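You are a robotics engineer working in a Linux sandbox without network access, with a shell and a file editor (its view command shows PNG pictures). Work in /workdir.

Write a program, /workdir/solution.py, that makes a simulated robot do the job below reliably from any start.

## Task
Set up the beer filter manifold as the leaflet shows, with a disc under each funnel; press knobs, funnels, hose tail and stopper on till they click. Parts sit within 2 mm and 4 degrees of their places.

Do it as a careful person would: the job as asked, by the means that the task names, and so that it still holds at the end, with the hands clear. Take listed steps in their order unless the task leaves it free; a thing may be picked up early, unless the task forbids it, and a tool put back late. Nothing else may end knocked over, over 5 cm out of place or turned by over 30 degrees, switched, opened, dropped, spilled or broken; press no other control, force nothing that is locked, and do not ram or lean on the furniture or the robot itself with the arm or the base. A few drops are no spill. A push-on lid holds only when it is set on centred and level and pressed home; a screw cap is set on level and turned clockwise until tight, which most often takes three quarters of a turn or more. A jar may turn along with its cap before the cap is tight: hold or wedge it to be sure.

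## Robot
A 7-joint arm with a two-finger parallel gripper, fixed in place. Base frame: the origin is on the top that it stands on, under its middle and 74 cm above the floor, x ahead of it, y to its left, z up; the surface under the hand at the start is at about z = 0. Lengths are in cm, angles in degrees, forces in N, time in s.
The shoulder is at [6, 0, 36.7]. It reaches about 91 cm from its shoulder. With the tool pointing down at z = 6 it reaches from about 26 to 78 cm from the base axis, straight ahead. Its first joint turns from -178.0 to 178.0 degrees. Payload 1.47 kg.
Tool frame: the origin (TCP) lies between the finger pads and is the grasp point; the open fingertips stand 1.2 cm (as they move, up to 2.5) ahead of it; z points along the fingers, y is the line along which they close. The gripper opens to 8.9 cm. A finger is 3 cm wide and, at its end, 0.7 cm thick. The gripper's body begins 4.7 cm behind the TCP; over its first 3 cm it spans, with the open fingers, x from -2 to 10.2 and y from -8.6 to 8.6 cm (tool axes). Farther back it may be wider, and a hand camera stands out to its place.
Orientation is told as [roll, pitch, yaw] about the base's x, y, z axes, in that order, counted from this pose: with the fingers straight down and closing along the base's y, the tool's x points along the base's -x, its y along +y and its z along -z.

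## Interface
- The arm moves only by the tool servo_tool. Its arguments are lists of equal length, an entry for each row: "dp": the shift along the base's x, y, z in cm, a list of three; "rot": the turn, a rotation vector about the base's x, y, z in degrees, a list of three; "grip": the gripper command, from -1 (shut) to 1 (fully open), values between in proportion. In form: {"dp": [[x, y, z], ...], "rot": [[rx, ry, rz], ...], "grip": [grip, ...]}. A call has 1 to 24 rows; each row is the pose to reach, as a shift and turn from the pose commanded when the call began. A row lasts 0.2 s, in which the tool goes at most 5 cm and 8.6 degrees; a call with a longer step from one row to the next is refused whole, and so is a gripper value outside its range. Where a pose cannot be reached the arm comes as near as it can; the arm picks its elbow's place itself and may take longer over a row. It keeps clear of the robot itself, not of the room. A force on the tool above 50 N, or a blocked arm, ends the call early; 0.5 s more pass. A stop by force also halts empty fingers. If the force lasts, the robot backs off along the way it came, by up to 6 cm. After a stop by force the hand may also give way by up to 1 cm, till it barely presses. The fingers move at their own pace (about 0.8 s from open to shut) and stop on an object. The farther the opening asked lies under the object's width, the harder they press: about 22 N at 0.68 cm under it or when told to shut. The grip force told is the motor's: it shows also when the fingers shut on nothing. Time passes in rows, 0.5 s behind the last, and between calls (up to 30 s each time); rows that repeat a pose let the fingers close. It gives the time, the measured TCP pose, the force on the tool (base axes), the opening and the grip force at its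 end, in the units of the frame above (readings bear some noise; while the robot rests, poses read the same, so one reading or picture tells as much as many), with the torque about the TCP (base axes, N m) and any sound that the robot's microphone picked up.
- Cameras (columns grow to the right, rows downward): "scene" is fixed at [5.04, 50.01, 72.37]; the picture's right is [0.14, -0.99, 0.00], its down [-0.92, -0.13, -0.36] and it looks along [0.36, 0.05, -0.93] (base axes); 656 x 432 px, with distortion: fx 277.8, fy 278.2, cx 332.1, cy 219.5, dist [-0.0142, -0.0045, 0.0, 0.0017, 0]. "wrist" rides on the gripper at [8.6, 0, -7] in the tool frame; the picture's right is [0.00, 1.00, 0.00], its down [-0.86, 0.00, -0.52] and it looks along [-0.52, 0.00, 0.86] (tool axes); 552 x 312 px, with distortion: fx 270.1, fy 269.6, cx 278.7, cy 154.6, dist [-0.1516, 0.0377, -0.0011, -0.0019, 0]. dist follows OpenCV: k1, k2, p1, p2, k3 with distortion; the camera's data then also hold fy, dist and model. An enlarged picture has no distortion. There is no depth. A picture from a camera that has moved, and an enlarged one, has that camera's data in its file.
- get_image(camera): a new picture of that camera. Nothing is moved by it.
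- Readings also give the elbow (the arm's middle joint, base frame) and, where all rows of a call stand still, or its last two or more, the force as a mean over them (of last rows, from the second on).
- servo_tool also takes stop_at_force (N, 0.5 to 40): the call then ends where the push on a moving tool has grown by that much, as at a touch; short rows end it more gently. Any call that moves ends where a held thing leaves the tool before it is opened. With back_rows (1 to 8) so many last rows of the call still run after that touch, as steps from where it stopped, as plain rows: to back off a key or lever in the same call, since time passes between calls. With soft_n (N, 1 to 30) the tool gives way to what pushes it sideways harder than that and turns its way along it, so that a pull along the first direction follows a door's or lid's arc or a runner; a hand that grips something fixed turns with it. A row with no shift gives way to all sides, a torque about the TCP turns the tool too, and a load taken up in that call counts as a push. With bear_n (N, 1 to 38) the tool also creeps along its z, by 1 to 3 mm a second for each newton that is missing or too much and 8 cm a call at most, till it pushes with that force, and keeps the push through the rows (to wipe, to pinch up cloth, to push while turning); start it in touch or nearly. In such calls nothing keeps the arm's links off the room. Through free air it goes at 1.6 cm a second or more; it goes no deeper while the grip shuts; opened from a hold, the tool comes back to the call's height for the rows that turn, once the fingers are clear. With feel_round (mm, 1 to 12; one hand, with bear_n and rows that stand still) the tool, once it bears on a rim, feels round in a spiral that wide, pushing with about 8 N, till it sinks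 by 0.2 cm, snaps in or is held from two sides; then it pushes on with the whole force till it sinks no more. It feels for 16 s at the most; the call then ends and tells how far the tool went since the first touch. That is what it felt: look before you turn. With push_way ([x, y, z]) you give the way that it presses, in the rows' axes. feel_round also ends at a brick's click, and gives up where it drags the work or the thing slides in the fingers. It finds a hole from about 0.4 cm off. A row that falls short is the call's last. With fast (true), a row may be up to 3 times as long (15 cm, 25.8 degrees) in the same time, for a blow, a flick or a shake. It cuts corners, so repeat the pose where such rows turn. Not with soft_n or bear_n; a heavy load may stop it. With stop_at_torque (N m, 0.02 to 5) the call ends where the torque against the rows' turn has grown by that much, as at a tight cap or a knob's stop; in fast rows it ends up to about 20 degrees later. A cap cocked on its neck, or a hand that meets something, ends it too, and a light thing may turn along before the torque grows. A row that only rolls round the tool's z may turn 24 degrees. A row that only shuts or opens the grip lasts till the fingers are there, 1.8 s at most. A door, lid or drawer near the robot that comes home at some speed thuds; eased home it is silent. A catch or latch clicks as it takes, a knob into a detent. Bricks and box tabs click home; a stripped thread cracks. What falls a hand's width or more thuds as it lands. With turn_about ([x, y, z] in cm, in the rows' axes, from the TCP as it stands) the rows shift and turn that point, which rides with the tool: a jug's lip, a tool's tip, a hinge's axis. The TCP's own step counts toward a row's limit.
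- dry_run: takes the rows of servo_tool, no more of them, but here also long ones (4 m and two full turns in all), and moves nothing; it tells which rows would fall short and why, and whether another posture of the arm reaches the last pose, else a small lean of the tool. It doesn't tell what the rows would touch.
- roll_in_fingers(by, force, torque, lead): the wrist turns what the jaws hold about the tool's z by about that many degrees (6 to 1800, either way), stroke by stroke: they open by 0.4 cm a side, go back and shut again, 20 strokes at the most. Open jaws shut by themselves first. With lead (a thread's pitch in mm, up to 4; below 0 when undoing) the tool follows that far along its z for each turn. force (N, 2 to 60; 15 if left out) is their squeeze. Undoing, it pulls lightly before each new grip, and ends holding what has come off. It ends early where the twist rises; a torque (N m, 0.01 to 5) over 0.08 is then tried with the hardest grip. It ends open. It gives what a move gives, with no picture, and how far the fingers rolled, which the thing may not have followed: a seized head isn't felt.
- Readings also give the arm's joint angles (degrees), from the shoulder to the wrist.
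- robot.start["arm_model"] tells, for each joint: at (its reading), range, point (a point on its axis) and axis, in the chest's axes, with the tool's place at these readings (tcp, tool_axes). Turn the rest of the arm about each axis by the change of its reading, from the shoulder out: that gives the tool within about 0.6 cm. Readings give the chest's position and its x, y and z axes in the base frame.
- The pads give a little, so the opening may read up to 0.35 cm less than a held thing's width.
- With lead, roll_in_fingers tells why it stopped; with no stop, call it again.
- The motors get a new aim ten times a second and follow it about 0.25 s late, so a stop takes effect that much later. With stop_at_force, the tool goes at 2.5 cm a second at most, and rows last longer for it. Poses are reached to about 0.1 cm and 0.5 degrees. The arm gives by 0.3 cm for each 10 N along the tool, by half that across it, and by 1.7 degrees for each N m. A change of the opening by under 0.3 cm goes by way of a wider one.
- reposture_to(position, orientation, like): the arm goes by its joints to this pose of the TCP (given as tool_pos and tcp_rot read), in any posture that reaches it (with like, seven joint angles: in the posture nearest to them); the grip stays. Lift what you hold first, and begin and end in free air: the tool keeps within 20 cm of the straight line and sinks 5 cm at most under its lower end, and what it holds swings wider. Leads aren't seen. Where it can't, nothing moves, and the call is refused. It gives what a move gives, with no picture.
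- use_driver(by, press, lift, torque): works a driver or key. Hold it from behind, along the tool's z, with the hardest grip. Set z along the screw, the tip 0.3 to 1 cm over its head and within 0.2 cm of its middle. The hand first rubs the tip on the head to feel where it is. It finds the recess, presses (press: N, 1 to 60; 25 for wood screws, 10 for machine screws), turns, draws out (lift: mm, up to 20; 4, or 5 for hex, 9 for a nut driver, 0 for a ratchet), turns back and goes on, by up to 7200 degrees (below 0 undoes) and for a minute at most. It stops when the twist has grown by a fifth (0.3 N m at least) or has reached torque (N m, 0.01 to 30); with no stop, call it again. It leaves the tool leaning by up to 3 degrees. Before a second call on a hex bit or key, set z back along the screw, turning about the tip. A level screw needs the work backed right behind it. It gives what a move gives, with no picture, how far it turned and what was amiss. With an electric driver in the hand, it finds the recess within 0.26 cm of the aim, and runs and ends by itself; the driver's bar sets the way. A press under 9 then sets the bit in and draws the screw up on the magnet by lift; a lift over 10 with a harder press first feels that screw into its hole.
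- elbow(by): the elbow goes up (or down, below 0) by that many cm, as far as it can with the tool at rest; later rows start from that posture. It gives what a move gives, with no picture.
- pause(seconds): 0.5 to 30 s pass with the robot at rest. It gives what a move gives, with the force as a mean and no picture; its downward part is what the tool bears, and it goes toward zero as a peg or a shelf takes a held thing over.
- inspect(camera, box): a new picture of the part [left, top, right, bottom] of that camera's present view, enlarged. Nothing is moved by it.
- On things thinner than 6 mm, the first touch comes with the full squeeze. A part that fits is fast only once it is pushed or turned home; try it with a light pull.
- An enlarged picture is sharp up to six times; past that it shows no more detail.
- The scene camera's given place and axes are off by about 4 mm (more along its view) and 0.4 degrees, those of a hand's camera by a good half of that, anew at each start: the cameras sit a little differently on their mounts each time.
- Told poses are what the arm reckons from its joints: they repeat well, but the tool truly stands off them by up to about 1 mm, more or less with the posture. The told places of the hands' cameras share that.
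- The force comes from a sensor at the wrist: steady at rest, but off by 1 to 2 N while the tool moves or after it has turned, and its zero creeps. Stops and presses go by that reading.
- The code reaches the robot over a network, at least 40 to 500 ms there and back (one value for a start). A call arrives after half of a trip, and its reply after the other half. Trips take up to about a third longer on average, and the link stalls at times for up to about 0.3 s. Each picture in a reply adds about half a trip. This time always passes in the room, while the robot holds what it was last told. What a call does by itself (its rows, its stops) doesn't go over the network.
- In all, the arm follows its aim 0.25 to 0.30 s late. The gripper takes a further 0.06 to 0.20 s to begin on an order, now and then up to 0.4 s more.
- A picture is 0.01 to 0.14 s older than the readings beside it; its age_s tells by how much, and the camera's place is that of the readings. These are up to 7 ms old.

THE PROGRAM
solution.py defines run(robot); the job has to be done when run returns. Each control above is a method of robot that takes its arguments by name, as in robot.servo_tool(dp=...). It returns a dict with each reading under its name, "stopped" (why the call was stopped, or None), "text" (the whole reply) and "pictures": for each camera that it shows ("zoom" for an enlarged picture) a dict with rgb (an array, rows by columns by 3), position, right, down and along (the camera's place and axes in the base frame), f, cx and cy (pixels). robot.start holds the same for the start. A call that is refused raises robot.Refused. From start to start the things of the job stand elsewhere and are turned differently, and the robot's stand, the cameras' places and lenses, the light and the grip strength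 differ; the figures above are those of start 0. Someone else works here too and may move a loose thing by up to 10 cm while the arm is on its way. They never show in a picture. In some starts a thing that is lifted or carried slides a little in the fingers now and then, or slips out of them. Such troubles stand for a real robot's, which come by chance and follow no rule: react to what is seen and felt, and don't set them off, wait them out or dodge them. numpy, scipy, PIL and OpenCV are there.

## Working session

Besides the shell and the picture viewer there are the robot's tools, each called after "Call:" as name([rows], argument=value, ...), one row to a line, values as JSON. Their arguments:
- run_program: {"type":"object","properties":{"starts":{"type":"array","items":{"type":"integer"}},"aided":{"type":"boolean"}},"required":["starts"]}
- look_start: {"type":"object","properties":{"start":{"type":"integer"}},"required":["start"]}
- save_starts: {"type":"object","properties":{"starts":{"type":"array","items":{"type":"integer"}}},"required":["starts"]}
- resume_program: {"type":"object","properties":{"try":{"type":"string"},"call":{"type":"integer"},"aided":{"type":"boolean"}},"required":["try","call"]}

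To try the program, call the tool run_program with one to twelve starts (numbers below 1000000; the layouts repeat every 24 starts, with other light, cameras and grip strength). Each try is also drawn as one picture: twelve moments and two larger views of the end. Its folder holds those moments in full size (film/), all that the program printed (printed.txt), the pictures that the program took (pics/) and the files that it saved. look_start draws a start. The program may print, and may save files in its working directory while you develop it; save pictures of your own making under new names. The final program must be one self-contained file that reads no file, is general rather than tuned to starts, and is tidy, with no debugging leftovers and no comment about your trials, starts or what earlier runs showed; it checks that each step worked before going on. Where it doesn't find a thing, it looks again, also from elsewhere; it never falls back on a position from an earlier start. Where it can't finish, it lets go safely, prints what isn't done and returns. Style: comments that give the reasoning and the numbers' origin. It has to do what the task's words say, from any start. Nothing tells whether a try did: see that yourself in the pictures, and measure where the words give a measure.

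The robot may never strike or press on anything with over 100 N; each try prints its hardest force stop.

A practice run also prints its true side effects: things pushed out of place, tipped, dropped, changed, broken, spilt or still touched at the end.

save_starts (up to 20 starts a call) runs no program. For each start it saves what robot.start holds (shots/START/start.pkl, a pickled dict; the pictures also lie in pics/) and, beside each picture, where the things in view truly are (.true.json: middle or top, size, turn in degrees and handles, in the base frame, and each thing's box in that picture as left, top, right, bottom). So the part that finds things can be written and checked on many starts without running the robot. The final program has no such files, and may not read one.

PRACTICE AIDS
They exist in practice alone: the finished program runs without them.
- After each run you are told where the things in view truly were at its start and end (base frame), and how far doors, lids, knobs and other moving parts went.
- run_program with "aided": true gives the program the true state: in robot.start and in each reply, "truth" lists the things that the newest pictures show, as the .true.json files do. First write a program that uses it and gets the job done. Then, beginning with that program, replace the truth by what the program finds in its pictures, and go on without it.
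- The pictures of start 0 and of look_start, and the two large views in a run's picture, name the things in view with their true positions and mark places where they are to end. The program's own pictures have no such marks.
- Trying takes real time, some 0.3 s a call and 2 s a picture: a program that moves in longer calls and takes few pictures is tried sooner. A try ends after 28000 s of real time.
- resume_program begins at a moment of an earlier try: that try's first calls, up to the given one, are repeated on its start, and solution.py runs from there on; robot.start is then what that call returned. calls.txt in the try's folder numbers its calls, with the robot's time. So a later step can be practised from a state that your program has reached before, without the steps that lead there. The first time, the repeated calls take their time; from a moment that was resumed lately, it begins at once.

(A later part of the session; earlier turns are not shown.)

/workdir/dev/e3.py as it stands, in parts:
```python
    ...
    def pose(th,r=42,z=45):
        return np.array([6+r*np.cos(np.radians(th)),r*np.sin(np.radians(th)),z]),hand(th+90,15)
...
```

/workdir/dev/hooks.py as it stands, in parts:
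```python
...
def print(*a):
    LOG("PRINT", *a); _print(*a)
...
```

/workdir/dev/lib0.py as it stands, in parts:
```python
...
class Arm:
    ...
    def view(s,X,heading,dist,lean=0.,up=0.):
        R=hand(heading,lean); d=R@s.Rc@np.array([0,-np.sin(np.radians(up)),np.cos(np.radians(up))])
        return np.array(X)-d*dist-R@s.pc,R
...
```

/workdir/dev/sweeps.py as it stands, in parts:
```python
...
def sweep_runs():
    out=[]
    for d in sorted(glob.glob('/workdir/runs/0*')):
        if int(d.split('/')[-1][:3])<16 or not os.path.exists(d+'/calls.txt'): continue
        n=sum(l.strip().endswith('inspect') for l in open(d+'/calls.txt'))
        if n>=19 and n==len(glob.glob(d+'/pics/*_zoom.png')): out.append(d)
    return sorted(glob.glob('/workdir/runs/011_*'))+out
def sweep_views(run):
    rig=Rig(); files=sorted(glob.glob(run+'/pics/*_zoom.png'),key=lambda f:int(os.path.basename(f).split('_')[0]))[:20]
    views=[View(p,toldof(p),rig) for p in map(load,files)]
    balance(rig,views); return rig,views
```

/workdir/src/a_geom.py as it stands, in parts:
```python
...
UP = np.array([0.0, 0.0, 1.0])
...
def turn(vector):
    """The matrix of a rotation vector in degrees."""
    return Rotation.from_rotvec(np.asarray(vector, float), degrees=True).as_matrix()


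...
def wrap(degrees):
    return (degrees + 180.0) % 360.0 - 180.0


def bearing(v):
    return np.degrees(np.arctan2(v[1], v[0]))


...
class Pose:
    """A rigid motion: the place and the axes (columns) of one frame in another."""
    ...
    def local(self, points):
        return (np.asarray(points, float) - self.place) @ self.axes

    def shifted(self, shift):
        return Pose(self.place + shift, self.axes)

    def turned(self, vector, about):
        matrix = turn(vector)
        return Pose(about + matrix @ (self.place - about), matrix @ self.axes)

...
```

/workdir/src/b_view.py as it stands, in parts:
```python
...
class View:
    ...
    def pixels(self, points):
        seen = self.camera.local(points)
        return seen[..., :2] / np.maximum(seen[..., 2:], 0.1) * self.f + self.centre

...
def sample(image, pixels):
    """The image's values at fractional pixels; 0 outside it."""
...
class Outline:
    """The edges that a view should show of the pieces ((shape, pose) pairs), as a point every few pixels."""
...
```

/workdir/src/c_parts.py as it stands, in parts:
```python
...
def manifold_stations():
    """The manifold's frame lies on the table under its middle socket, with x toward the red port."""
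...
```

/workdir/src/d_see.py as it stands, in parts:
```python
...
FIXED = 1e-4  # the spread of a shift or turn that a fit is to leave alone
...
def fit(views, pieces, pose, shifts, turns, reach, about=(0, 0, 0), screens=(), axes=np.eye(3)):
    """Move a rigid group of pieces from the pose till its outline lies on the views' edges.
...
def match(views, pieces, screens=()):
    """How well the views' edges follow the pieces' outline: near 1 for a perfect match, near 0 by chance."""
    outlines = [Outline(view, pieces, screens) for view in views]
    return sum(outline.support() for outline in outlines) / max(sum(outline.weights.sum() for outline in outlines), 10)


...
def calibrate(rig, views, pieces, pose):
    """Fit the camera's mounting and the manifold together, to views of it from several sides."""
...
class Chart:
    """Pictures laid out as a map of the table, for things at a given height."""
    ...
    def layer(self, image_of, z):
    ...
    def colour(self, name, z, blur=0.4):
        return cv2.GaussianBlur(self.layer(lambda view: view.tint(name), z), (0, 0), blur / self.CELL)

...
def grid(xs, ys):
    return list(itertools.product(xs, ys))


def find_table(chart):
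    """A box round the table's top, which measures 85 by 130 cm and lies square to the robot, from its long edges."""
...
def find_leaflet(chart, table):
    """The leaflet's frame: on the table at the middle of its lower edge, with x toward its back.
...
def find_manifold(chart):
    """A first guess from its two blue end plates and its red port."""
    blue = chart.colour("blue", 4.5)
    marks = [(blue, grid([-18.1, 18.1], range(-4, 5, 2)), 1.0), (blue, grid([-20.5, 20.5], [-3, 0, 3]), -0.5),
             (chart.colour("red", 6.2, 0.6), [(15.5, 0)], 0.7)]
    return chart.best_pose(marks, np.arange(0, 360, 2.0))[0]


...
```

```bash
cd /workdir && cat src/h_job.py; cat dev/rec.py dev/sweeps.py dev/brief.py
```

```text
PUSH = 9.0  # N: most clicks take less, and the pads begin to slip at 13
PRESS = 15.0  # N: for a stiff click, once the part is in its seat
STIFFNESS = 22.0  # N for each cm that the tool is sent on after it has touched
PATIENCE = 24  # steps in a row that may bring no part onto the manifold


class Job:
    """Takes the parts to the manifold one by one, in the leaflet's order, and checks each."""

    def __init__(self, robot):
        self.arm = Arm(robot)
        self.planner = Planner(self.arm)
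        self.bench = Bench(self.arm, self.planner)
        # What needs a fresh look after a setback: spots on the table, stations, or everything.
        self.stale, self.unsure, self.lost, self.searches = [], [], True, 0

    def next_kind(self):
        return next((kind for kind in KINDS if any(station.wants() is kind for station in self.bench.stations)), None)

    def work(self):
        self.arm.line(Pose([*self.arm.tool.place[:2], 42], self.arm.tool.axes), 4)
        most, idle = 0, 0
        while self.next_kind():
            if idle == PATIENCE:
                raise Setback(f"a {self.next_kind().name} could not be put on")
            try:
                self.step(self.next_kind())
            except Setback as setback:
                print(f"Looking again, as {setback}.")
                if isinstance(setback, Dropped):
                    self.stale.append(self.arm.tool.place)
                    self.arm.shift(5 * UP, 1.0)
            done = sum(station.filled for station in self.bench.stations)
            most, idle, self.searches = (done, 0, 0) if done > most else (most, idle + 1, self.searches)

    def step(self, kind):
        """Clear up what the last step left in doubt, or else move the next part."""
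        if self.arm.load:
            self.set_down(self.arm.load.kind.resting(self.bench.clear_ground(self.arm.tool.place), 0))
        elif self.lost:
            self.bench.survey()
            self.stale, self.lost = [], False
        elif self.unsure:
            self.examine(self.unsure.pop())
        else:
            self.move(self.find(kind))
        if self.next_kind() is None:
            self.review()

    def move(self, thing):
        trip = self.plan(thing)
        # The seat is measured with the hand still empty, unless the part itself is in the way.
        is_sighted = trip.station and apart(thing.middle, trip.goal.place) > 4
        if is_sighted:
            self.sight(trip)
        self.approach(trip)
        self.take(trip)
        if trip.station:
            self.put_on(trip, is_sighted)
        else:
            self.set_down(trip.goal)

    def find(self, kind):
        """The next part of the kind. Toppled ones go first, as they need most room on the manifold."""
        bench = self.bench
        while self.stale:
            bench.look_round(self.stale.pop())
        things = [thing for thing in bench.loose if thing.kind is kind]
        if not things:
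            # In turn: on the whole table, under things, and on the manifold itself.
            self.searches += 1
            if self.searches % 3 == 1:
                self.lost = True
            elif self.searches % 3 == 2:
                bench.look_under()
            else:
                self.unsure = [station for station in bench.stations if station.wants() is kind]
            raise Setback(f"no {kind.name} showed")
        return max(things, key=lambda thing: (thing.score > SURE, thing.tilt > 4, -apart(thing.middle, bench.manifold.place)))

    def plan(self, thing):
        """A trip to a seat or else, if the part is hemmed in or the wrong way up, to clear ground."""
        bench, kind = self.bench, thing.kind
        stations = sorted((station for station in bench.stations if station.wants() is kind),
                          key=lambda station: apart(station.seat(bench.manifold).place, thing.middle) > 3)
        # The fingertips that hold a disc land on the head's rim, and it sinks the rest of the way between them.
        for short, station in itertools.product([1.7] if kind is DISC else [0, kind.entry / 2], stations):
            goal = station.seat(bench.manifold).shifted(short * UP)
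            trip = self.planner.trip(thing, goal, station.blocks(bench.manifold), bench.blocks(thing, station))
            if trip:
                trip.station = station
                return trip
        spot = bench.clear_ground(thing.middle, thing)
        for slide, tilt, swerve in itertools.product((0, 3.5, -3.5), kind.tilts, (0, 70, -70)):
            goal = kind.resting(spot, tilt, bearing(SHOULDER - spot) + swerve)
            trip = tilt < thing.tilt + 15 and (tilt % 180 or not swerve) and self.planner.trip(thing, goal, [], bench.blocks(thing), slide)
            if trip:
                return trip
        bench.loose.remove(thing)
        bench.doubted.append(thing)
        self.stale.append(thing.middle)
        raise Setback(f"there is no way to grasp the {kind.name}")

    def approach(self, trip):
        """Bring the open fingers round the part, looking at it twice on the way."""
        self.arm.open_to(trip.grasp.width + ROOM)
        self.bench.go(trip.pick.arrival, trip.pick.joints)
        try:
            for distance in (4.0, 0.0):
                self.close_in(trip, distance)
        except Setback:
            self.arm.shift(trip.pick.slide, 1.0)
            self.arm.line(trip.pick.arrival, 1.0)
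            raise
        self.arm.trim(trip.pick.tool)

    def close_in(self, trip, distance):
        """Correct the trip by a close look, and go on till the hand is that far from the grasp."""
        arm, bench, thing = self.arm, self.bench, trip.thing
        seen = bench.close_look(thing)
        bench.loose.remove(thing)
        if seen is None:
            bench.doubted.append(thing)
            self.stale.append(thing.middle)
            raise Setback(f"the {thing.kind.name} is not where it was")
        bench.loose.append(seen)
        if not seen.is_like(thing, 0.8):
            raise Setback(f"the {thing.kind.name} lies otherwise than it seemed")
        tool = trip.pick.tool.turned(swing(thing.pose.axis, seen.pose.axis), thing.middle).shifted(seen.middle - thing.middle)
        trip.thing, trip.pick.tool = seen, tool
        corners = [arm.aim, backed(tool.shifted(trip.pick.slide), distance)] + [tool] * (distance == 0)
        if not arm.can_reach(tool) or not arm.rows(through(corners, 0.4), stop_at_force=TOUCH):
            self.planner.failed.append(tool)
            self.stale.append(thing.middle)
            raise Setback(f"the hand did not get to the {thing.kind.name}")

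    def take(self, trip):
        self.arm.open_to(0)
        if abs(self.arm.gap - trip.grasp.width) > 0.4:
            self.planner.failed.append(trip.pick.tool)
            self.stale.append(trip.thing.middle)
            self.let_go(max(self.arm.gap, trip.grasp.width), trip.pick.slide)
            raise Setback(f"the fingers did not close on the {trip.thing.kind.name}")
        self.bench.loose.remove(trip.thing)
        self.arm.load = trip.grasp
        # Straight up, as it may stand in a rack.
        out = self.arm.aim.shifted(trip.pick.slide)
        self.arm.rows(through([self.arm.aim, out, out.shifted(6 * UP)], 0.5))

    def let_go(self, width, slide=0.0):
        self.arm.load = None
        self.arm.open_to(width + ROOM)
        out = self.arm.aim.shifted(slide)
        self.arm.rows(through([self.arm.aim, out, backed(out, 7)], 1.0))

    def measure_load(self):
        """Learn from a picture how the part sits in the fingers."""
        arm, kind, pose = self.arm, self.arm.load.kind, self.arm.held()
        view = arm.close_view(kind.middle(pose), kind.shape.bound + 0.8).reduced(pose.place, 40)
        axes, sight = arm.tool.axes, view.camera.axes
        # Between flat pads it can only slide along them and turn about the line on which they close.
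        # The pads hide how wide a disc is, and so how far off; it is taken to slide along the fingers.
        spreads, plane, depths = ((FIXED, 0.1, 0.5), axes.T[1:], [0]) if kind is DISC else ((0.5, 0.1, 0.5), sight.T[:2], [0, 0.7])

        def fitted(guess):
            return fit([view], [(kind.shape, Pose())], guess, spreads, (1, 10, 1), 0.3, kind.shape.middle, axes=axes)

        fits = [fitted(pose)]
        if fits[0][1] < SURE + 0.15:
            coarse = view.reduced(pose.place, 14)
            guesses = [scan(coarse, kind, pose.turned(tilt * axes[:, 1], kind.middle(pose)).shifted(far * sight[:, 2]), 1.5, plane=plane)
                       for tilt in range(-24, 25, 8) for far in depths]
            fits += [fitted(guess.pose) for guess in sorted(guesses, key=lambda guess: -guess.score)[:4]]
        best, score = max(fits, key=lambda pair: pair[1])
        if score > LIKELY:
            arm.load.tool = best.inverse() @ arm.tool

    def tool_for(self, goal):
        """The tool's pose, turned as little as may be, that puts the held part at the goal."""
        part = self.arm.held()
        return self.arm.tool.turned(swing(part.axis, goal.axis), part.place).shifted(goal.place - part.place)

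    def set_down(self, goal):
        """Lower the held part onto the table till it touches."""
        arm, bench, grasp = self.arm, self.bench, self.arm.load
        self.measure_load()
        stances = (self.planner.stance(goal.shifted(up * UP), grasp, bench.blocks()) for up in (0, 0.5, 1.5))
        stance = next(filter(None, stances), None)
        if stance is None:
            raise Setback(f"there is no way to set the {grasp.kind.name} down")
        bench.go(stance.arrival, stance.joints)
        if arm.line(stance.tool.shifted(1.5 * UP), 0.4, stop_at_force=TOUCH):
            arm.shift(-3.5 * UP, 0.15, stop_at_force=TOUCH)
        bench.loose.append(Thing(grasp.kind, arm.held().shifted(-UP * grasp.kind.lowest(arm.held())), 1.0))
        self.let_go(grasp.width)

    def put_on(self, trip, is_sighted):
        arm, bench, station, kind = self.arm, self.bench, trip.station, trip.thing.kind
        self.unsure.append(station)
        for attempt in range(3):
            if attempt or not is_sighted:
                self.sight(trip)
            seat = station.seat(bench.manifold)
            bench.go(trip.place.arrival.shifted((seat.place - trip.goal.place) * [1, 1, 0]), trip.place.joints)
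            if is_sighted and not attempt and not bench.is_unmoved(station):
                continue
            self.measure_load()
            if self.insert(seat):
                self.let_go(trip.grasp.width)
                if kind is DISC:
                    self.square_up(station)
                view = arm.close_view(kind.middle(seat), kind.shape.bound + 0.8)
                if not self.accept(station, bench.on_station(station, station.filled, [view])[1]):
                    raise Setback(f"the {kind.name} is not home")
                return
            arm.shift(UP * (seat.place[2] + kind.entry + HOVER - arm.held().place[2]), 0.5)
        self.planner.failed.append(trip.place.tool)
        raise Setback(f"the {kind.name} did not go into its seat")

    def sight(self, trip):
        """Measure where the seat is, with the hand turned as it will be there, so that the arm's errors cancel."""
        bench, tool = self.bench, trip.place.tool
        heading, lean = bearing(outward(tool)), max(np.degrees(np.arctan2(tool.axis @ outward(tool), -tool.axis[2])), -15)
        rim = trip.station.seat(bench.manifold).place + trip.thing.kind.entry * UP
        distance = np.linalg.norm(self.arm.camera(tool).place - trip.goal.place) + HOVER
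        views = (bench.views_of(rim, 3.2, distance, [heading + swerve], lean)[0] for swerve in (0, 90))
        if not any(bench.locate(trip.station, view) and bench.is_ready(trip.station, view) for view in views):
            self.lost, self.unsure = True, [*self.unsure, trip.station]
            raise Setback(f"the {trip.station.name} is not as it was left")

    def insert(self, seat):
        """Lower the held part into its seat and push it home. False if it stays on the rim."""
        arm, kind = self.arm, self.arm.load.kind
        # What meets the seat first is the part's foot or, round a disc, the fingertips.
        lead = max(arm.held().place[2] - arm.lowest(), 0) if kind is DISC else 0
        gate = self.tool_for(seat.shifted(UP * (kind.entry + lead + 0.35)))
        if not arm.can_reach(self.tool_for(seat)) or not arm.line(gate, 0.4, stop_at_force=TOUCH):
            return False
        arm.trim(gate)
        arm.sounds.clear()

        def push(force):
            arm.shift(UP * (seat.place[2] - force / STIFFNESS - 0.15 - arm.held().place[2]), 0.15, stop_at_force=force)
            if kind is DISC:
                return arm.held().place[2] < seat.place[2] + 0.22 or arm.lowest() < seat.place[2] + kind.entry + 0.15
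            return arm.has_clicked() or arm.held().place[2] < seat.place[2] + max(kind.entry - 0.45, 0.25)

        force = TOUCH if kind is DISC else PUSH
        if not push(force):
            # The chamfers catch only about 0.12 cm, which is no more than the arm's own error at times.
            arm.feel_round(min(force, 7.0))
            if not push(force):
                return False
        if kind.clicks and not arm.has_clicked():
            push(PRESS)
        return True

    def accept(self, station, is_seated):
        """Count the station's next part as on if it is seated and, where it must, has clicked."""
        is_home = is_seated and (self.arm.has_clicked() or not station.wants().clicks)
        if is_home:
            station.filled += 1
            self.unsure = [other for other in self.unsure if other is not station]
            self.arm.sounds.clear()
        return is_home

    def examine(self, station):
        """Find out what a setback has left on the station, and put it right."""
        bench, kind, layer = self.bench, station.wants(), station.filled
        seat, (seen, is_seated) = station.seat(bench.manifold), bench.inspect(station, layer)
        bench.loose = [thing for thing in bench.loose if not thing.is_like(seen, 1.5)]
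        if seen.score < LIKELY:
            self.stale.append(seat.place)
            if layer and not bench.inspect(station, layer - 1)[1]:
                station.filled -= 1
                self.unsure.append(station)
            return
        if self.accept(station, is_seated):
            return
        if kind is DISC:  # too little of it stands over the rim for the pads to take it again
            self.unsure.append(station)
            self.square_up(station)
            return
        if apart(seen.pose.place, seat.place) < 0.4:
            self.unsure.append(station)
            self.press(station)
            seen, is_seated = bench.inspect(self.unsure.pop(), layer)
        if not self.accept(station, is_seated):
            bench.loose.append(seen)
            self.move(seen)

    def square_up(self, station):
        """Nudge a disc into its recess from four sides, as it may have come to rest with one edge on the rim."""
        arm, point = self.arm, station.seat(self.bench.manifold).place + UP * (DISC.entry + 0.17)
        wide, snug = 7.6, 4.4
        tools = [touching(point, 0, snug).turned(UP * a, point) for a in range(0, 360, 10)]
        for _ in range(2):
            stance = self.planner.best([[tool, tool.shifted(3 * UP)] for tool in tools], np.vstack([hand_balls(wide), hand_balls(snug)]),
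                                       self.bench.blocks(station), 0.0)
            if stance is None:
                return
            arm.open_to(wide)
            self.bench.go(stance.arrival, stance.joints)
            for gap in (6.0, snug):
                # The fingertips swing down as they close.
                if not arm.line(stance.tool.shifted(UP * (fingertip(gap) - fingertip(snug))), 0.4, stop_at_force=TOUCH):
                    break
                arm.open_to(gap)
            else:
                # Each pad in turn goes as far as would put the disc against the recess's other wall.
                for side in (1, -1):
                    arm.trim(stance.tool.shifted(side * (snug / 2 - 1.92) * stance.tool.axes[:, 1]))
            self.let_go(arm.gap)
            tools = [tool for tool in tools if abs(tool.axes[:, 1] @ stance.tool.axes[:, 1]) < 0.4]

    def press(self, station):
        """Press on the part's top with the fingertips; on a funnel, with one on either side of its rim."""
        arm, kind = self.arm, station.wants()
        gap, force = 4.6 if kind is FUNNEL else 0.4, PRESS if kind.clicks else TOUCH
        stances = (self.planner.stance(station.seat(self.bench.manifold), Grasp(kind, touching(UP * kind.shape.height, lean, gap), gap),
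                                       self.bench.blocks(station)) for lean in LEANS[:7])
        stance = next(filter(None, stances), None)
        if stance:
            arm.open_to(gap)
            self.bench.go(stance.arrival, stance.joints)
            arm.line(stance.tool.shifted(-0.3 * UP), 0.3, stop_at_force=TOUCH)
            arm.shift(-UP * (force / STIFFNESS + 0.4), 0.06, stop_at_force=force)
            arm.shift(5 * UP, 1.0)

    def review(self):
        """Look once more at the lids, the only parts that are still loose."""
        for station in [station for station in self.bench.stations if station.takes[-1][0] is LID]:
            if not self.bench.inspect(station, station.filled - 1)[1]:
                station.filled -= 1
                self.unsure.append(station)

    def finish(self):
        """Put down whatever is held, and leave the hand open and well above the work."""
        with contextlib.suppress(Setback):
            if self.arm.load:
                self.step(self.arm.load.kind)
        with contextlib.suppress(Setback):
            self.arm.shift(8 * UP, 1.0, stop_at_force=TOUCH)
            if not self.arm.load:
                self.arm.open_to(WIDEST)


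def run(robot):
    job = Job(robot)
    try:
        job.work()
    except Setback as setback:
        print(f"Stopped, as {setback}.")
    job.finish()
    for station in job.bench.stations:
        for kind, _ in station.takes[station.filled:]:
            print(f"Not done: the {kind.name} on the {station.name}.")
"""recorded views of a run, by call number, with the Job state of that step"""
import sys,glob,re,pickle,os
sys.path.insert(0,'/workdir/dev'); from ld import load
for _f in sorted(glob.glob('/workdir/src/[a-h]*.py')): exec(compile(open(_f).read(),_f,'exec'))
def toldof(p): return Pose(p['position'],np.array([p[k] for k in ('right','down','along')]).T)
def picture(run,call):
    calls=[int(l.split()[0]) for l in open(run+'/calls.txt') if l.strip().endswith('inspect')]
    files=sorted(glob.glob(run+'/pics/*_zoom.png'),key=lambda f:int(os.path.basename(f).split('_')[0]))
    return load(files[calls.index(call)-len(calls)])
def state(run,call):
    f=max((f for f in glob.glob(run+'/state*.pkl') if int(re.findall(r'\d+',f)[-1])<call),key=lambda f:int(re.findall(r'\d+',f)[-1]))
    g=globals(); c={n:v for n,v in g.items() if isinstance(v,(Kind,Shape,Block)) or isinstance(v,type)}
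    c.update({"shape"+k.name:k.shape for k in KINDS}); c.update({"stand%d"%i:b for i,b in enumerate(ROBOT_STAND)}); c['robot']=None
    class U(pickle.Unpickler):
        def persistent_load(self,n): return c[n]
    return U(open(f,'rb')).load()
def view_at(run,call,gap):
    job=state(run,call); p=picture(run,call); told=toldof(p); tool=told@job.arm.mount.inverse()
    job.arm.tool,job.arm.gap=tool,gap
    return job,View(p,told,job.arm.rig,finger_screens(tool,gap))
def lines(run,pat):
    return [(int(re.search(r'#(\d+)',l).group(1)),l.strip()) for l in open(run+'/log.txt') if re.search(pat,l)]
def marked(view,pieces,screens=(),text=''):
    im=np.ascontiguousarray(np.clip(view.picture["rgb"][...,::-1]*1.15,0,255).astype(np.uint8))
    for p in Outline(view,pieces,screens).pixels: cv2.circle(im,tuple((p*16).astype(int).tolist()),14,(0,255,0),-1,cv2.LINE_AA,4)
    cv2.putText(im,text,(4,300),0,0.55,(0,0,255),2); return im
def grid_sheet(ims,cols,out='/tmp/a.png',k=1.0):
    ims=[cv2.resize(i,(int(552*k),int(312*k)),interpolation=cv2.INTER_AREA) for i in ims]; ims=ims+[ims[0]*0]*(-len(ims)%cols)
    cv2.imwrite(out,np.vstack([np.hstack(ims[i:i+cols]) for i in range(0,len(ims),cols)]))
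exec(open('/workdir/dev/rec.py').read())
def sweep_runs():
    out=[]
    for d in sorted(glob.glob('/workdir/runs/0*')):
        if int(d.split('/')[-1][:3])<16 or not os.path.exists(d+'/calls.txt'): continue
        n=sum(l.strip().endswith('inspect') for l in open(d+'/calls.txt'))
        if n>=19 and n==len(glob.glob(d+'/pics/*_zoom.png')): out.append(d)
    return sorted(glob.glob('/workdir/runs/011_*'))+out
def sweep_views(run):
    rig=Rig(); files=sorted(glob.glob(run+'/pics/*_zoom.png'),key=lambda f:int(os.path.basename(f).split('_')[0]))[:20]
    views=[View(p,toldof(p),rig) for p in map(load,files)]
    balance(rig,views); return rig,views
"""Show only the lines of a log that are out of the ordinary, with the PLAN line they belong to."""
import sys,re,ast
def nums(s): return [float(x) for x in re.findall(r'-?\d+\.?\d*',s)]
for d in sys.argv[1:]:
    print('=====',d); plan=None; shown=True
    for l in open(f'{d}/log.txt'):
        l=l.rstrip(); m=re.match(r'\[\s*(\d+)\s+(\d+)s #(\d+)\] (.*)',l)
        if not m: print(l[:200]); continue
        n,b=m.group(3),m.group(4).strip(); odd=True
        if b.startswith('PLAN'):
            plan=f'#{n} {b}'; shown=False; v=nums(b.split('gaps')[1])
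            odd=not re.search(r' t0 -> .*(valve|port|socket) a-?(0|6|13) ',b) or min(v)<0.15
            if odd: print(plan[:200]); shown=True
            continue
        if b.startswith('look ') and 'none' not in b: v=nums(b); odd=v[0]<0.55 or max(map(abs,v[1:4]))>0.3 or (abs(v[5])>0.01 and abs(v[5]-1.8)>0.01 and abs(v[5]-1)>.01)
        elif b.startswith('took'): v=nums(b); odd=max(map(abs,v[:3]))>0.15
        elif b.startswith('seat'): v=nums(b); odd='False' in b or v[0]<0.48 or max(map(abs,v[1:3]))>0.2
        elif b.startswith('load'): v=nums(b); odd=v[0]<0.55 or max(map(abs,v[1:4]))>0.3 or max(map(abs,v[4:7]))>3
        elif b.startswith('insert'): v=nums(b); odd='False' in b or abs(v[2]+1.25*('disc' in plan))>0.22
        elif b.startswith(('check','below')): v=nums(b); odd='False' in b or v[0]<0.55 or v[2]>0.22 or v[3]>1.6 or abs(v[1])>(0.08 if 'disc' in b else 0.25)
        elif b.startswith('unmoved'): v=nums(b); odd=v[0]<0.4
        elif b.startswith('carry'): v=nums(b); odd='False' in b or v[-1]>70
        elif b.startswith('free'): v=nums(b); odd=v[0]>0.35
        elif b.startswith(('survey','manifold','settled')) or 'it sank and bears' in b: odd=False
        elif b.startswith('found'): odd=True; b=' '.join(x for x in re.findall(r'\w+\[[^]]*\]:\S+',b) if float(x.split(':')[1][:4])<0.62 or 't' in x.split(':')[1]); b='found %d; weak: '%len(re.findall(r'\]:',l))+b
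        if 'Not done' in b or 'SQUARED' in b: odd=False
        if odd:
            if not shown and plan: print(plan[:200]); shown=True
            print(f'   #{n}',b[:230], f'({m.group(1)}s)' if b=='END' else '')
```

```bash
cd /workdir && cat > dev/t50.py <<'EOF'
exec(open('/workdir/dev/sweeps.py').read())
run=sys.argv[1]
rig,views=sweep_views(run)
chart=Chart(views)
table=find_table(chart); print('table',table.pose.place)
leaf=find_leaflet(chart,table); print('leaflet',leaf and leaf.place)
g=find_manifold(chart); print('guess',g.place,bearing(g.axes[:,0]))
pieces=[p for s in manifold_stations() for p in s.pieces(Pose())]
m,score=fit(views,pieces,g,(1,1,FIXED),(FIXED,FIXED,2),0.8); print(m.place,bearing(m.axes[:,0]),score, rig.cast)
im=np.dstack([chart.layer(lambda v:v.rgb[...,c],0) for c in (2,1,0)])[::-1,::-1]
b=chart.colour('blue',4.5)[::-1,::-1]; r=chart.colour('red',6.2,0.6)[::-1,::-1]
im2=np.dstack([b*255,b*0,r*255])
cv2.imwrite('/tmp/a.png',cv2.resize(np.vstack([im,im2]),None,fx=2,fy=2))
EOF
OMP_NUM_THREADS=1 python dev/t50.py runs/036_start54; ls runs/036_start54 | head -30; cat runs/036_start54/printed.txt | head -20
```

```text
table [26.   8.4  0. ]
leaflet [47.2  6.4  0. ]
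guess [27.2  6.8  0. ] -82.00000000000001
[ 2.74755140e+01  7.34300203e+00 -1.63819839e-07] -81.83530637442769 0.13910950487596913 [1.0205064  1.0305941  0.94906414]
calls.txt
film
film.png
log.txt
pics
printed.txt
solution.py
state001.pkl
state048.pkl
state094.pkl
state1014.pkl
state1060.pkl
state140.pkl
state186.pkl
state232.pkl
state278.pkl
state324.pkl
state370.pkl
state416.pkl
state462.pkl
state508.pkl
state554.pkl
state600.pkl
state646.pkl
state692.pkl
state738.pkl
state784.pkl
state830.pkl
state876.pkl
state922.pkl
Looking again, as the leaflet or the manifold did not show.
Looking again, as the leaflet or the manifold did not show.
Looking again, as the leaflet or the manifold did not show.
Looking again, as the leaflet or the manifold did not show.
Looking again, as the leaflet or the manifold did not show.
Looking again, as the leaflet or the manifold did not show.
Looking again, as the leaflet or the manifold did not show.
Looking again, as the leaflet or the manifold did not show.
Looking again, as the leaflet or the manifold did not show.
Looking again, as the leaflet or the manifold did not show.
Looking again, as the leaflet or the manifold did not show.
Looking again, as the leaflet or the manifold did not show.
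Looking again, as the leaflet or the manifold did not show.
Looking again, as the leaflet or the manifold did not show.
Looking again, as the leaflet or the manifold did not show.
Looking again, as the leaflet or the manifold did not show.
Looking again, as the leaflet or the manifold did not show.
Looking again, as the leaflet or the manifold did not show.
Looking again, as the leaflet or the manifold did not show.
Looking again, as the leaflet or the manifold did not show.[ WARN:0@5.120] global loadsave.cpp:1063 imwrite_ Unsupported depth image for selected encoder is fallbacked to CV_8U.
```

View /tmp/a.png

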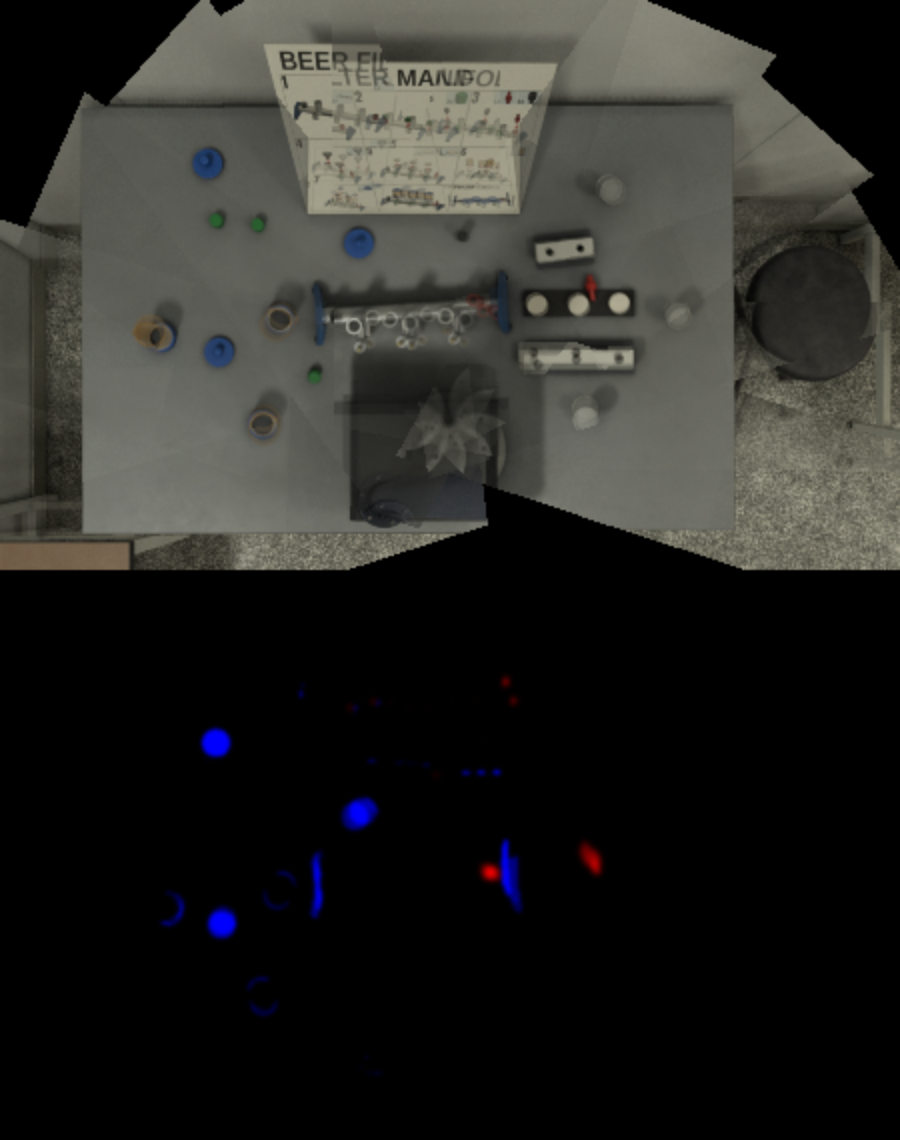

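```bash
cd /workdir && cat > dev/t51.py <<'EOF'
exec(open('/workdir/dev/sweeps.py').read())
import time
pieces=[p for s in manifold_stations() for p in s.pieces(Pose())]
def coarse(views,pieces,guess):
    # slide and turn the whole outline
    outs=[o for o in (Outline(v,[(s,guess@p) for s,p in pieces]) for v in views) if len(o.points)]
    best=(-9,None)
    steps=np.arange(-1.8,1.81,0.2); shifts=np.array([(x,y,0) for x,y in grid(steps,steps)])
    for a in np.arange(-9,9.1,0.75):
        total=0
        for o in outs:
            pts=(o.points-guess.place)@turn(a*UP).T+guess.place
            f=sample(o.view.field,o.view.pixels(pts+shifts[:,None]))
            total=total+f.reshape(len(shifts),-1)@(o.doubled*o.weights[:,None]).ravel()
        if total.max()>best[0]: best=total.max(),guess.turned(a*UP,guess.place).shifted(shifts[total.argmax()])
    return best[1],best[0]/sum(o.weights.sum() for o in outs)
for run in sweep_runs()[int(sys.argv[1])::2]:
    rig,views=sweep_views(run)
    chart=Chart(views)
    g=find_manifold(chart)
    m,score=fit(views,pieces,g,(1,1,FIXED),(FIXED,FIXED,2),0.8)
    t=time.time(); c,cs=coarse(views,pieces,g); t=time.time()-t
    m2,score2=fit(views,pieces,c,(1,1,FIXED),(FIXED,FIXED,2),0.4)
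    cal=calibrate(rig,views,pieces,m2); s3=match(views,[(s,cal@p) for s,p in pieces])
    print(run[-14:],'guess err',cal.local(g.place)[:2].round(1),round(wrap(bearing(g.axes[:,0])-bearing(cal.axes[:,0])),1),'fit %.2f'%score,'coarse %.2f'%cs,'fit2 %.2f'%score2,'cal %.2f'%s3,'t%.1f'%t,flush=True)
EOF
(OMP_NUM_THREADS=1 python dev/t51.py 0 > /tmp/o0.txt 2>&1 &  OMP_NUM_THREADS=1 python dev/t51.py 1 > /tmp/o1.txt 2>&1; wait); sort /tmp/o0.txt /tmp/o1.txt
```

```text
ns/011_start10 guess err [0.1 0.3] -1.6 fit 0.64 coarse 0.63 fit2 0.64 cal 0.69 t0.6
ns/011_start11 guess err [0.2 0.1] -0.7 fit 0.64 coarse 0.60 fit2 0.64 cal 0.73 t0.6
ns/023_start10 guess err [0.1 0.3] -1.6 fit 0.65 coarse 0.63 fit2 0.65 cal 0.69 t0.7
ns/023_start11 guess err [0.1 0.1] -0.6 fit 0.63 coarse 0.62 fit2 0.63 cal 0.73 t0.6
ns/023_start29 guess err [0.2 0.2] -0.6 fit 0.43 coarse 0.43 fit2 0.43 cal 0.67 t0.6
ns/032_start24 guess err [-0.1 -0.1] 1.7 fit 0.70 coarse 0.67 fit2 0.70 cal 0.74 t0.7
ns/032_start25 guess err [0.3 0.2] 0.6 fit 0.69 coarse 0.65 fit2 0.69 cal 0.72 t0.6
ns/032_start26 guess err [0.  0.3] -1.3 fit 0.43 coarse 0.41 fit2 0.42 cal 0.72 t0.4
ns/032_start27 guess err [-0.   0.4] -2.2 fit 0.62 coarse 0.58 fit2 0.62 cal 0.63 t0.7
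ns/033_start30 guess err [0.4 0.7] -1.1 fit 0.49 coarse 0.48 fit2 0.49 cal 0.70 t0.6
ns/033_start31 guess err [0.1 0.4] -2.0 fit 0.60 coarse 0.59 fit2 0.60 cal 0.70 t0.8
ns/033_start32 guess err [0.  0.2] 0.0 fit 0.67 coarse 0.64 fit2 0.67 cal 0.74 t0.9
ns/033_start33 guess err [0.2 0.7] -1.1 fit 0.58 coarse 0.52 fit2 0.58 cal 0.69 t0.6
ns/036_start34 guess err [0.1 0.1] -1.5 fit 0.68 coarse 0.63 fit2 0.68 cal 0.70 t0.5
ns/036_start35 guess err [0.2 0.5] -2.6 fit 0.67 coarse 0.64 fit2 0.67 cal 0.69 t0.5
ns/036_start48 guess err [-0.4 -0.6] 1.9 fit 0.70 coarse 0.70 fit2 0.70 cal 0.72 t0.7
ns/036_start49 guess err [-0.2  0.4] 0.5 fit 0.60 coarse 0.56 fit2 0.60 cal 0.73 t0.6
ns/036_start50 guess err [0.2 0.3] -1.7 fit 0.48 coarse 0.44 fit2 0.48 cal 0.68 t0.6
ns/036_start51 guess err [0.1 0. ] -2.0 fit 0.53 coarse 0.50 fit2 0.53 cal 0.62 t0.6
ns/036_start52 guess err [-0.1  0.6] -0.1 fit 0.62 coarse 0.59 fit2 0.62 cal 0.70 t0.7
ns/036_start54 guess err [ 0.5 -0.7] 4.8 fit 0.14 coarse 0.35 fit2 0.41 cal 0.68 t0.6
uns/011_start1 guess err [ 0.2 -0. ] 0.6 fit 0.52 coarse 0.50 fit2 0.52 cal 0.75 t0.6
uns/011_start2 guess err [0.2 0.6] -1.5 fit 0.50 coarse 0.50 fit2 0.50 cal 0.69 t0.6
uns/011_start3 guess err [-0.2  0.2] -1.7 fit 0.57 coarse 0.51 fit2 0.57 cal 0.62 t0.4
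uns/011_start4 guess err [0.1 0.1] 0.1 fit 0.56 coarse 0.50 fit2 0.56 cal 0.66 t0.6
uns/011_start5 guess err [0.2 0.3] -0.7 fit 0.63 coarse 0.60 fit2 0.63 cal 0.68 t0.6
uns/011_start6 guess err [0.4 0.4] -1.2 fit 0.62 coarse 0.61 fit2 0.62 cal 0.70 t0.4
uns/011_start7 guess err [0.  0.4] 0.1 fit 0.53 coarse 0.52 fit2 0.53 cal 0.71 t0.8
uns/011_start8 guess err [-0. -0.] -0.2 fit 0.75 coarse 0.67 fit2 0.75 cal 0.77 t0.6
uns/011_start9 guess err [0.  0.7] -1.2 fit 0.66 coarse 0.62 fit2 0.66 cal 0.69 t0.7
uns/016_start2 guess err [0.2 0.6] -1.5 fit 0.55 coarse 0.54 fit2 0.55 cal 0.70 t0.4
uns/016_start3 guess err [-0.2  0.2] -1.8 fit 0.58 coarse 0.50 fit2 0.58 cal 0.63 t0.7
uns/016_start6 guess err [0.4 0.3] -1.3 fit 0.62 coarse 0.60 fit2 0.62 cal 0.70 t0.6
uns/016_start7 guess err [0.  0.4] 0.1 fit 0.52 coarse 0.51 fit2 0.52 cal 0.71 t0.8
uns/021_start1 guess err [0.2 0. ] 0.6 fit 0.53 coarse 0.51 fit2 0.53 cal 0.74 t0.6
uns/021_start4 guess err [0.2 0.1] 0.1 fit 0.55 coarse 0.51 fit2 0.55 cal 0.67 t0.6
uns/021_start5 guess err [0.2 0.3] -0.8 fit 0.65 coarse 0.60 fit2 0.65 cal 0.68 t0.6
uns/021_start8 guess err [-0. -0.] -0.2 fit 0.75 coarse 0.67 fit2 0.75 cal 0.77 t0.8
uns/023_start9 guess err [0.  0.7] -1.1 fit 0.67 coarse 0.64 fit2 0.67 cal 0.70 t0.6
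```

```bash
cd /workdir && python dev/brief.py runs/036_start51 runs/036_start52 | cut -c1-220
```

```text
===== runs/036_start51
   #73 found 17; weak: head[20.8, -40.2, 1.3]:0.57t75 
#73 PLAN valve knob [20.76, -9.74, 0.0] t0 -> left valve a-25 w2.4 tip [-0.06, 0.81] gaps 0.74 0.78
#100 PLAN valve knob [21.11, -2.43, 0.0] t0 -> middle valve a-25 w2.4 tip [-0.06, 0.81] gaps 1.17 1.01
#193 PLAN stopper [49.05, -15.7, 1.0] t0 -> black port a0 w2.1 tip [0.0, 1.55] gaps 1.44 0.35
   #201 look 0.65 d [-0.05, -0.1, -1.0] tilt 0.0 low 0.0 along% -0.91 
   #201 PRINT Looking again, as the stopper lies otherwise than it seemed. 
#230 PLAN filter head [20.83, -40.25, 1.33] t75 -> left socket a-40 w4.8 tip [-0.74, 3.74] gaps 1.55 2.83
#261 PLAN filter head [27.34, -69.08, 1.0] t0 -> middle socket a-6 w4.8 tip [-0.12, 3.48] gaps 4.05 2.83
   #273 look 0.75 d [-0.07, -0.35, -1.0] tilt 0.0 low 0.0 along% 0.03 
   #273 PRINT Looking again, as the filter head lies otherwise than it seemed. 
#273 PLAN filter head [27.26, -69.42, 0.0] t0 -> middle socket a-6 w4.8 tip [-0.12, 3.48] gaps 3.73 2.75
   #299 load 0.66 d [0.0, -0.0, 0.26] turn [-0.06, -4.14, 0.01] 
#308 PLAN filter head [18.66, -68.13, 1.0] t0 -> right socket a0 w4.8 tip [0.0, 3.48] gaps 6.77 2.39
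   #317 look 0.66 d [-0.11, -0.2, -1.0] tilt 0.0 low 0.0 along% 0.3 
   #317 PRINT Looking again, as the filter head lies otherwise than it seemed. 
#317 PLAN filter head [18.55, -68.33, 0.0] t0 -> right socket a0 w4.8 tip [0.0, 3.48] gaps 6.64 2.39
   #339 STOPPED stopped in row 11: the held thing left the tool; the commanded pose is now the measured one [23.51, -57.9, 13.98] [0.2, -0.3, -0.3] 0.0 
   #339 PRINT Looking again, as it slipped out of the fingers. 
   #347 check filter head False 0.07 dz 2.6 off 1.37 tilt 1.58 views 2 
   #356 look_round [31.42, -26.46, 5.6] gone [] new [] 
   #366 look_round [23.51, -57.9, 13.98] gone [] new [('filter head', [24.4, -60.6, 1.7], 68, np.float64(0.51))] 
#366 PLAN filter head [22.72, -62.38, 0.71] t67 -> right socket a-25 w4.8 tip [-0.46, 3.63] gaps 1.74 2.71
#507 PLAN disc [33.48, -57.07, 1.8] t0 -> right socket a0 w4.0 tip [0.0, -0.9] gaps 0.3 4.12
   #527 load 0.76 d [-0.0, 0.01, 0.55] turn [-0.11, 1.92, 0.0] 
   #530 insert True [-0.01, 0.01, -0.73] F [-0.21, -0.04, -0.59] [] 
#560 PLAN funnel [42.71, -11.05, 0.0] t0 -> left socket a0 w5.6 tip [0.0, 4.3] gaps 4.79 5.7
   #563 below disc False 0.83 dz 0.13 off 0.04 tilt 4.04 views 1 
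#622 PLAN funnel [49.93, 31.04, 0.0] t0 -> right socket a0 w5.6 tip [0.0, 4.3] gaps 5.39 4.25
   #639 STOPPED stopped in row 10: the held thing left the tool; the commanded pose is now the measured one [44.53, -18.99, 15.09] [-1.6, -1.8, 0.1] 0.0 
   #639 PRINT Looking again, as it slipped out of the fingers. 
   #647 check funnel False 0.0 dz -0.05 off 0.1 tilt 2.14 views 2 
   #662 look_round [31.38, -26.49, 10.1] gone [] new [] 
   #672 look_round [44.53, -18.99, 15.09] gone [] new [] 
   #672 PRINT Looking again, as no funnel showed. 
   #720 found 4; weak: nnel[43.9, 2.3, 2.9]:0.91t90 
#720 PLAN funnel [43.86, 2.26, 2.9] t90 -> right socket a70 w5.6 tip [1.22, 5.36] gaps 0.74 4.22
#820 PLAN lid [37.62, 26.7, 0.0] t0 -> right socket a0 w1.6 tip [0.0, 1.15] gaps 27.84 4.91
   #870 END (1455s)
===== runs/036_start52
   #74 found 17; weak: head[24.9, -12.8, 0.9]:0.69t70 
#219 PLAN filter head [24.94, -12.81, 0.91] t70 -> left socket a-40 w4.8 tip [-0.74, 3.74] gaps 1.14 2.7
#312 PLAN disc [34.01, -22.58, 1.8] t0 -> left socket a0 w4.0 tip [0.0, -0.9] gaps 0.3 4.7
   #365 PRINT Looking again, as there is no way to grasp the disc. 
   #376 look_round [34.84, -30.56, 2.1] gone [] new [('disc', [33.1, -14.8, 2.1], 0, np.float64(0.99))] 
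#376 PLAN disc [33.11, -14.84, 1.8] t0 -> middle socket a0 w4.0 tip [0.0, -0.9] gaps 0.3 4.7
   #432 check disc True 0.99 dz -0.09 off 0.08 tilt 0.44 views 1 
#544 PLAN funnel [11.15, 58.44, 0.0] t0 -> right socket a0 w5.6 tip [0.0, 4.3] gaps 14.47 4.26
   #560 STOPPED stopped in row 24: the held thing left the tool; the commanded pose is now the measured one [40.64, 41.86, 15.05] [1.0, -0.7, 0.1] 0.0 
   #560 PRINT Looking again, as it slipped out of the fingers. 
   #568 check funnel False 0.0 dz -0.09 off 0.09 tilt 1.22 views 2 
   #583 look_round [30.02, 2.62, 10.1] gone [] new [] 
   #593 look_round [40.64, 41.86, 15.05] gone [] new [('funnel', [24.9, 47.7, 2.9], 90, np.float64(0.87))] 
#593 PLAN funnel [28.32, 47.76, 2.9] t90 -> right socket a-55 w5.6 tip [-0.9, 5.17] gaps 0.78 4.28
   #631 check funnel False 0.24 dz 0.54 off 0.61 tilt 6.33 views 1 
   #631 PRINT Looking again, as the funnel is not home. 
#693 PLAN lid [37.64, 63.68, 0.0] t0 -> right socket a0 w1.6 tip [0.0, 1.15] gaps 27.01 4.06
   #744 END (1236s)
```

```bash
cd /workdir && grep -n -B6 -A6 "no way to grasp" runs/036_start35/log.txt runs/036_start49/log.txt | cut -c1-240
```

```text
runs/036_start35/log.txt-106-[ 510  693s #372]   carry True len 58.09 of 47.08 s 11.1 calls 3 dj 21.3
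runs/036_start35/log.txt-107-[ 512  693s #373]   unmoved True 0.72 if moved [0.44, 0.13, 0.02]
runs/036_start35/log.txt-108-[ 513  693s #374]   load 0.76 d [-0.0, 0.02, -0.07] turn [-0.71, 2.14, 0.0]
runs/036_start35/log.txt-109-[ 519  703s #380]   insert True [-0.1, -0.02, -1.39] F [0.19, -0.2, -0.8] []
runs/036_start35/log.txt-110-[ 539  746s #408]   SQUARED
runs/036_start35/log.txt-111-[ 540  746s #409]   check disc True 0.99 dz -0.03 off 0.09 tilt 0.64 views 1
runs/036_start35/log.txt:112:[ 559  746s #409] PRINT Looking again, as there is no way to grasp the disc.
runs/036_start35/log.txt-113-[ 572  774s #420] look_round [32.26, -29.48, 2.1] gone [] new [('disc', [30.8, -13.5, 2.1], 0, np.float64(0.98))]
runs/036_start35/log.txt-114-[ 572  774s #420] PLAN disc [30.8, -13.54, 1.8] t0 -> middle socket a0 w4.0 tip [0.0, -0.9] gaps 0.3 4.19
runs/036_start35/log.txt-115-[ 576  780s #424]   seat True 0.86 d [-0.01, 0.07]
runs/036_start35/log.txt-116-[ 577  780s #424]   free disc False 0.0 dz 0.05 off 0.13 tilt 0.71 views 1
runs/036_start35/log.txt-117-[ 577  780s #424]   below filter head True 0.87 dz -0.02 off 0.01 tilt 0.13 views 1
runs/036_start35/log.txt-118-[ 583  793s #431]   look 0.99 d [-0.04, 0.14, 0.0] tilt 0.0 low 1.8 along% 0.3
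--
runs/036_start49/log.txt-87-[ 390  478s #319]   took err [0.02, 0.01, 0.02] gap 4.75 F [0.0, 0.2, -1.7]
runs/036_start49/log.txt-88-[ 400  492s #323]   carry True len 73.87 of 41.23 s 13.5 calls 4 dj 32.4
runs/036_start49/log.txt-89-[ 402  492s #324]   unmoved True 0.76 if moved [0.45, 0.08, 0.02]
runs/036_start49/log.txt-90-[ 403  492s #325]   load 0.86 d [-0.01, 0.0, 0.01] turn [-0.07, -0.64, -0.0]
runs/036_start49/log.txt-91-[ 412  502s #331]   insert True [0.01, -0.02, 0.01] F [0.02, 1.94, 0.1] []
runs/036_start49/log.txt-92-[ 416  505s #334]   check filter head True 0.79 dz -0.02 off 0.02 tilt 0.01 views 1
runs/036_start49/log.txt:93:[ 431  505s #334] PRINT Looking again, as there is no way to grasp the disc.
runs/036_start49/log.txt-94-[ 442  528s #343] look_round [32.37, -22.41, 2.1] gone [] new [('disc', [30.8, -14.6, 2.1], 0, np.float64(0.99))]
runs/036_start49/log.txt-95-[ 453  528s #343] PLAN disc [30.78, -14.61, 1.8] t0 -> left socket a0 w4.0 tip [0.0, -0.9] gaps 0.3 4.16
runs/036_start49/log.txt-96-[ 460  543s #347]   seat True 0.88 d [0.03, -0.02]
runs/036_start49/log.txt-97-[ 460  543s #347]   free disc False 0.0 dz 0.05 off 0.13 tilt 0.68 views 1
runs/036_start49/log.txt-98-[ 460  543s #347]   below filter head True 0.88 dz -0.03 off 0.01 tilt 0.14 views 1
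runs/036_start49/log.txt-99-[ 466  554s #354]   look 0.98 d [0.0, 0.01, 0.0] tilt 0.0 low 1.8 along% 0.25
```

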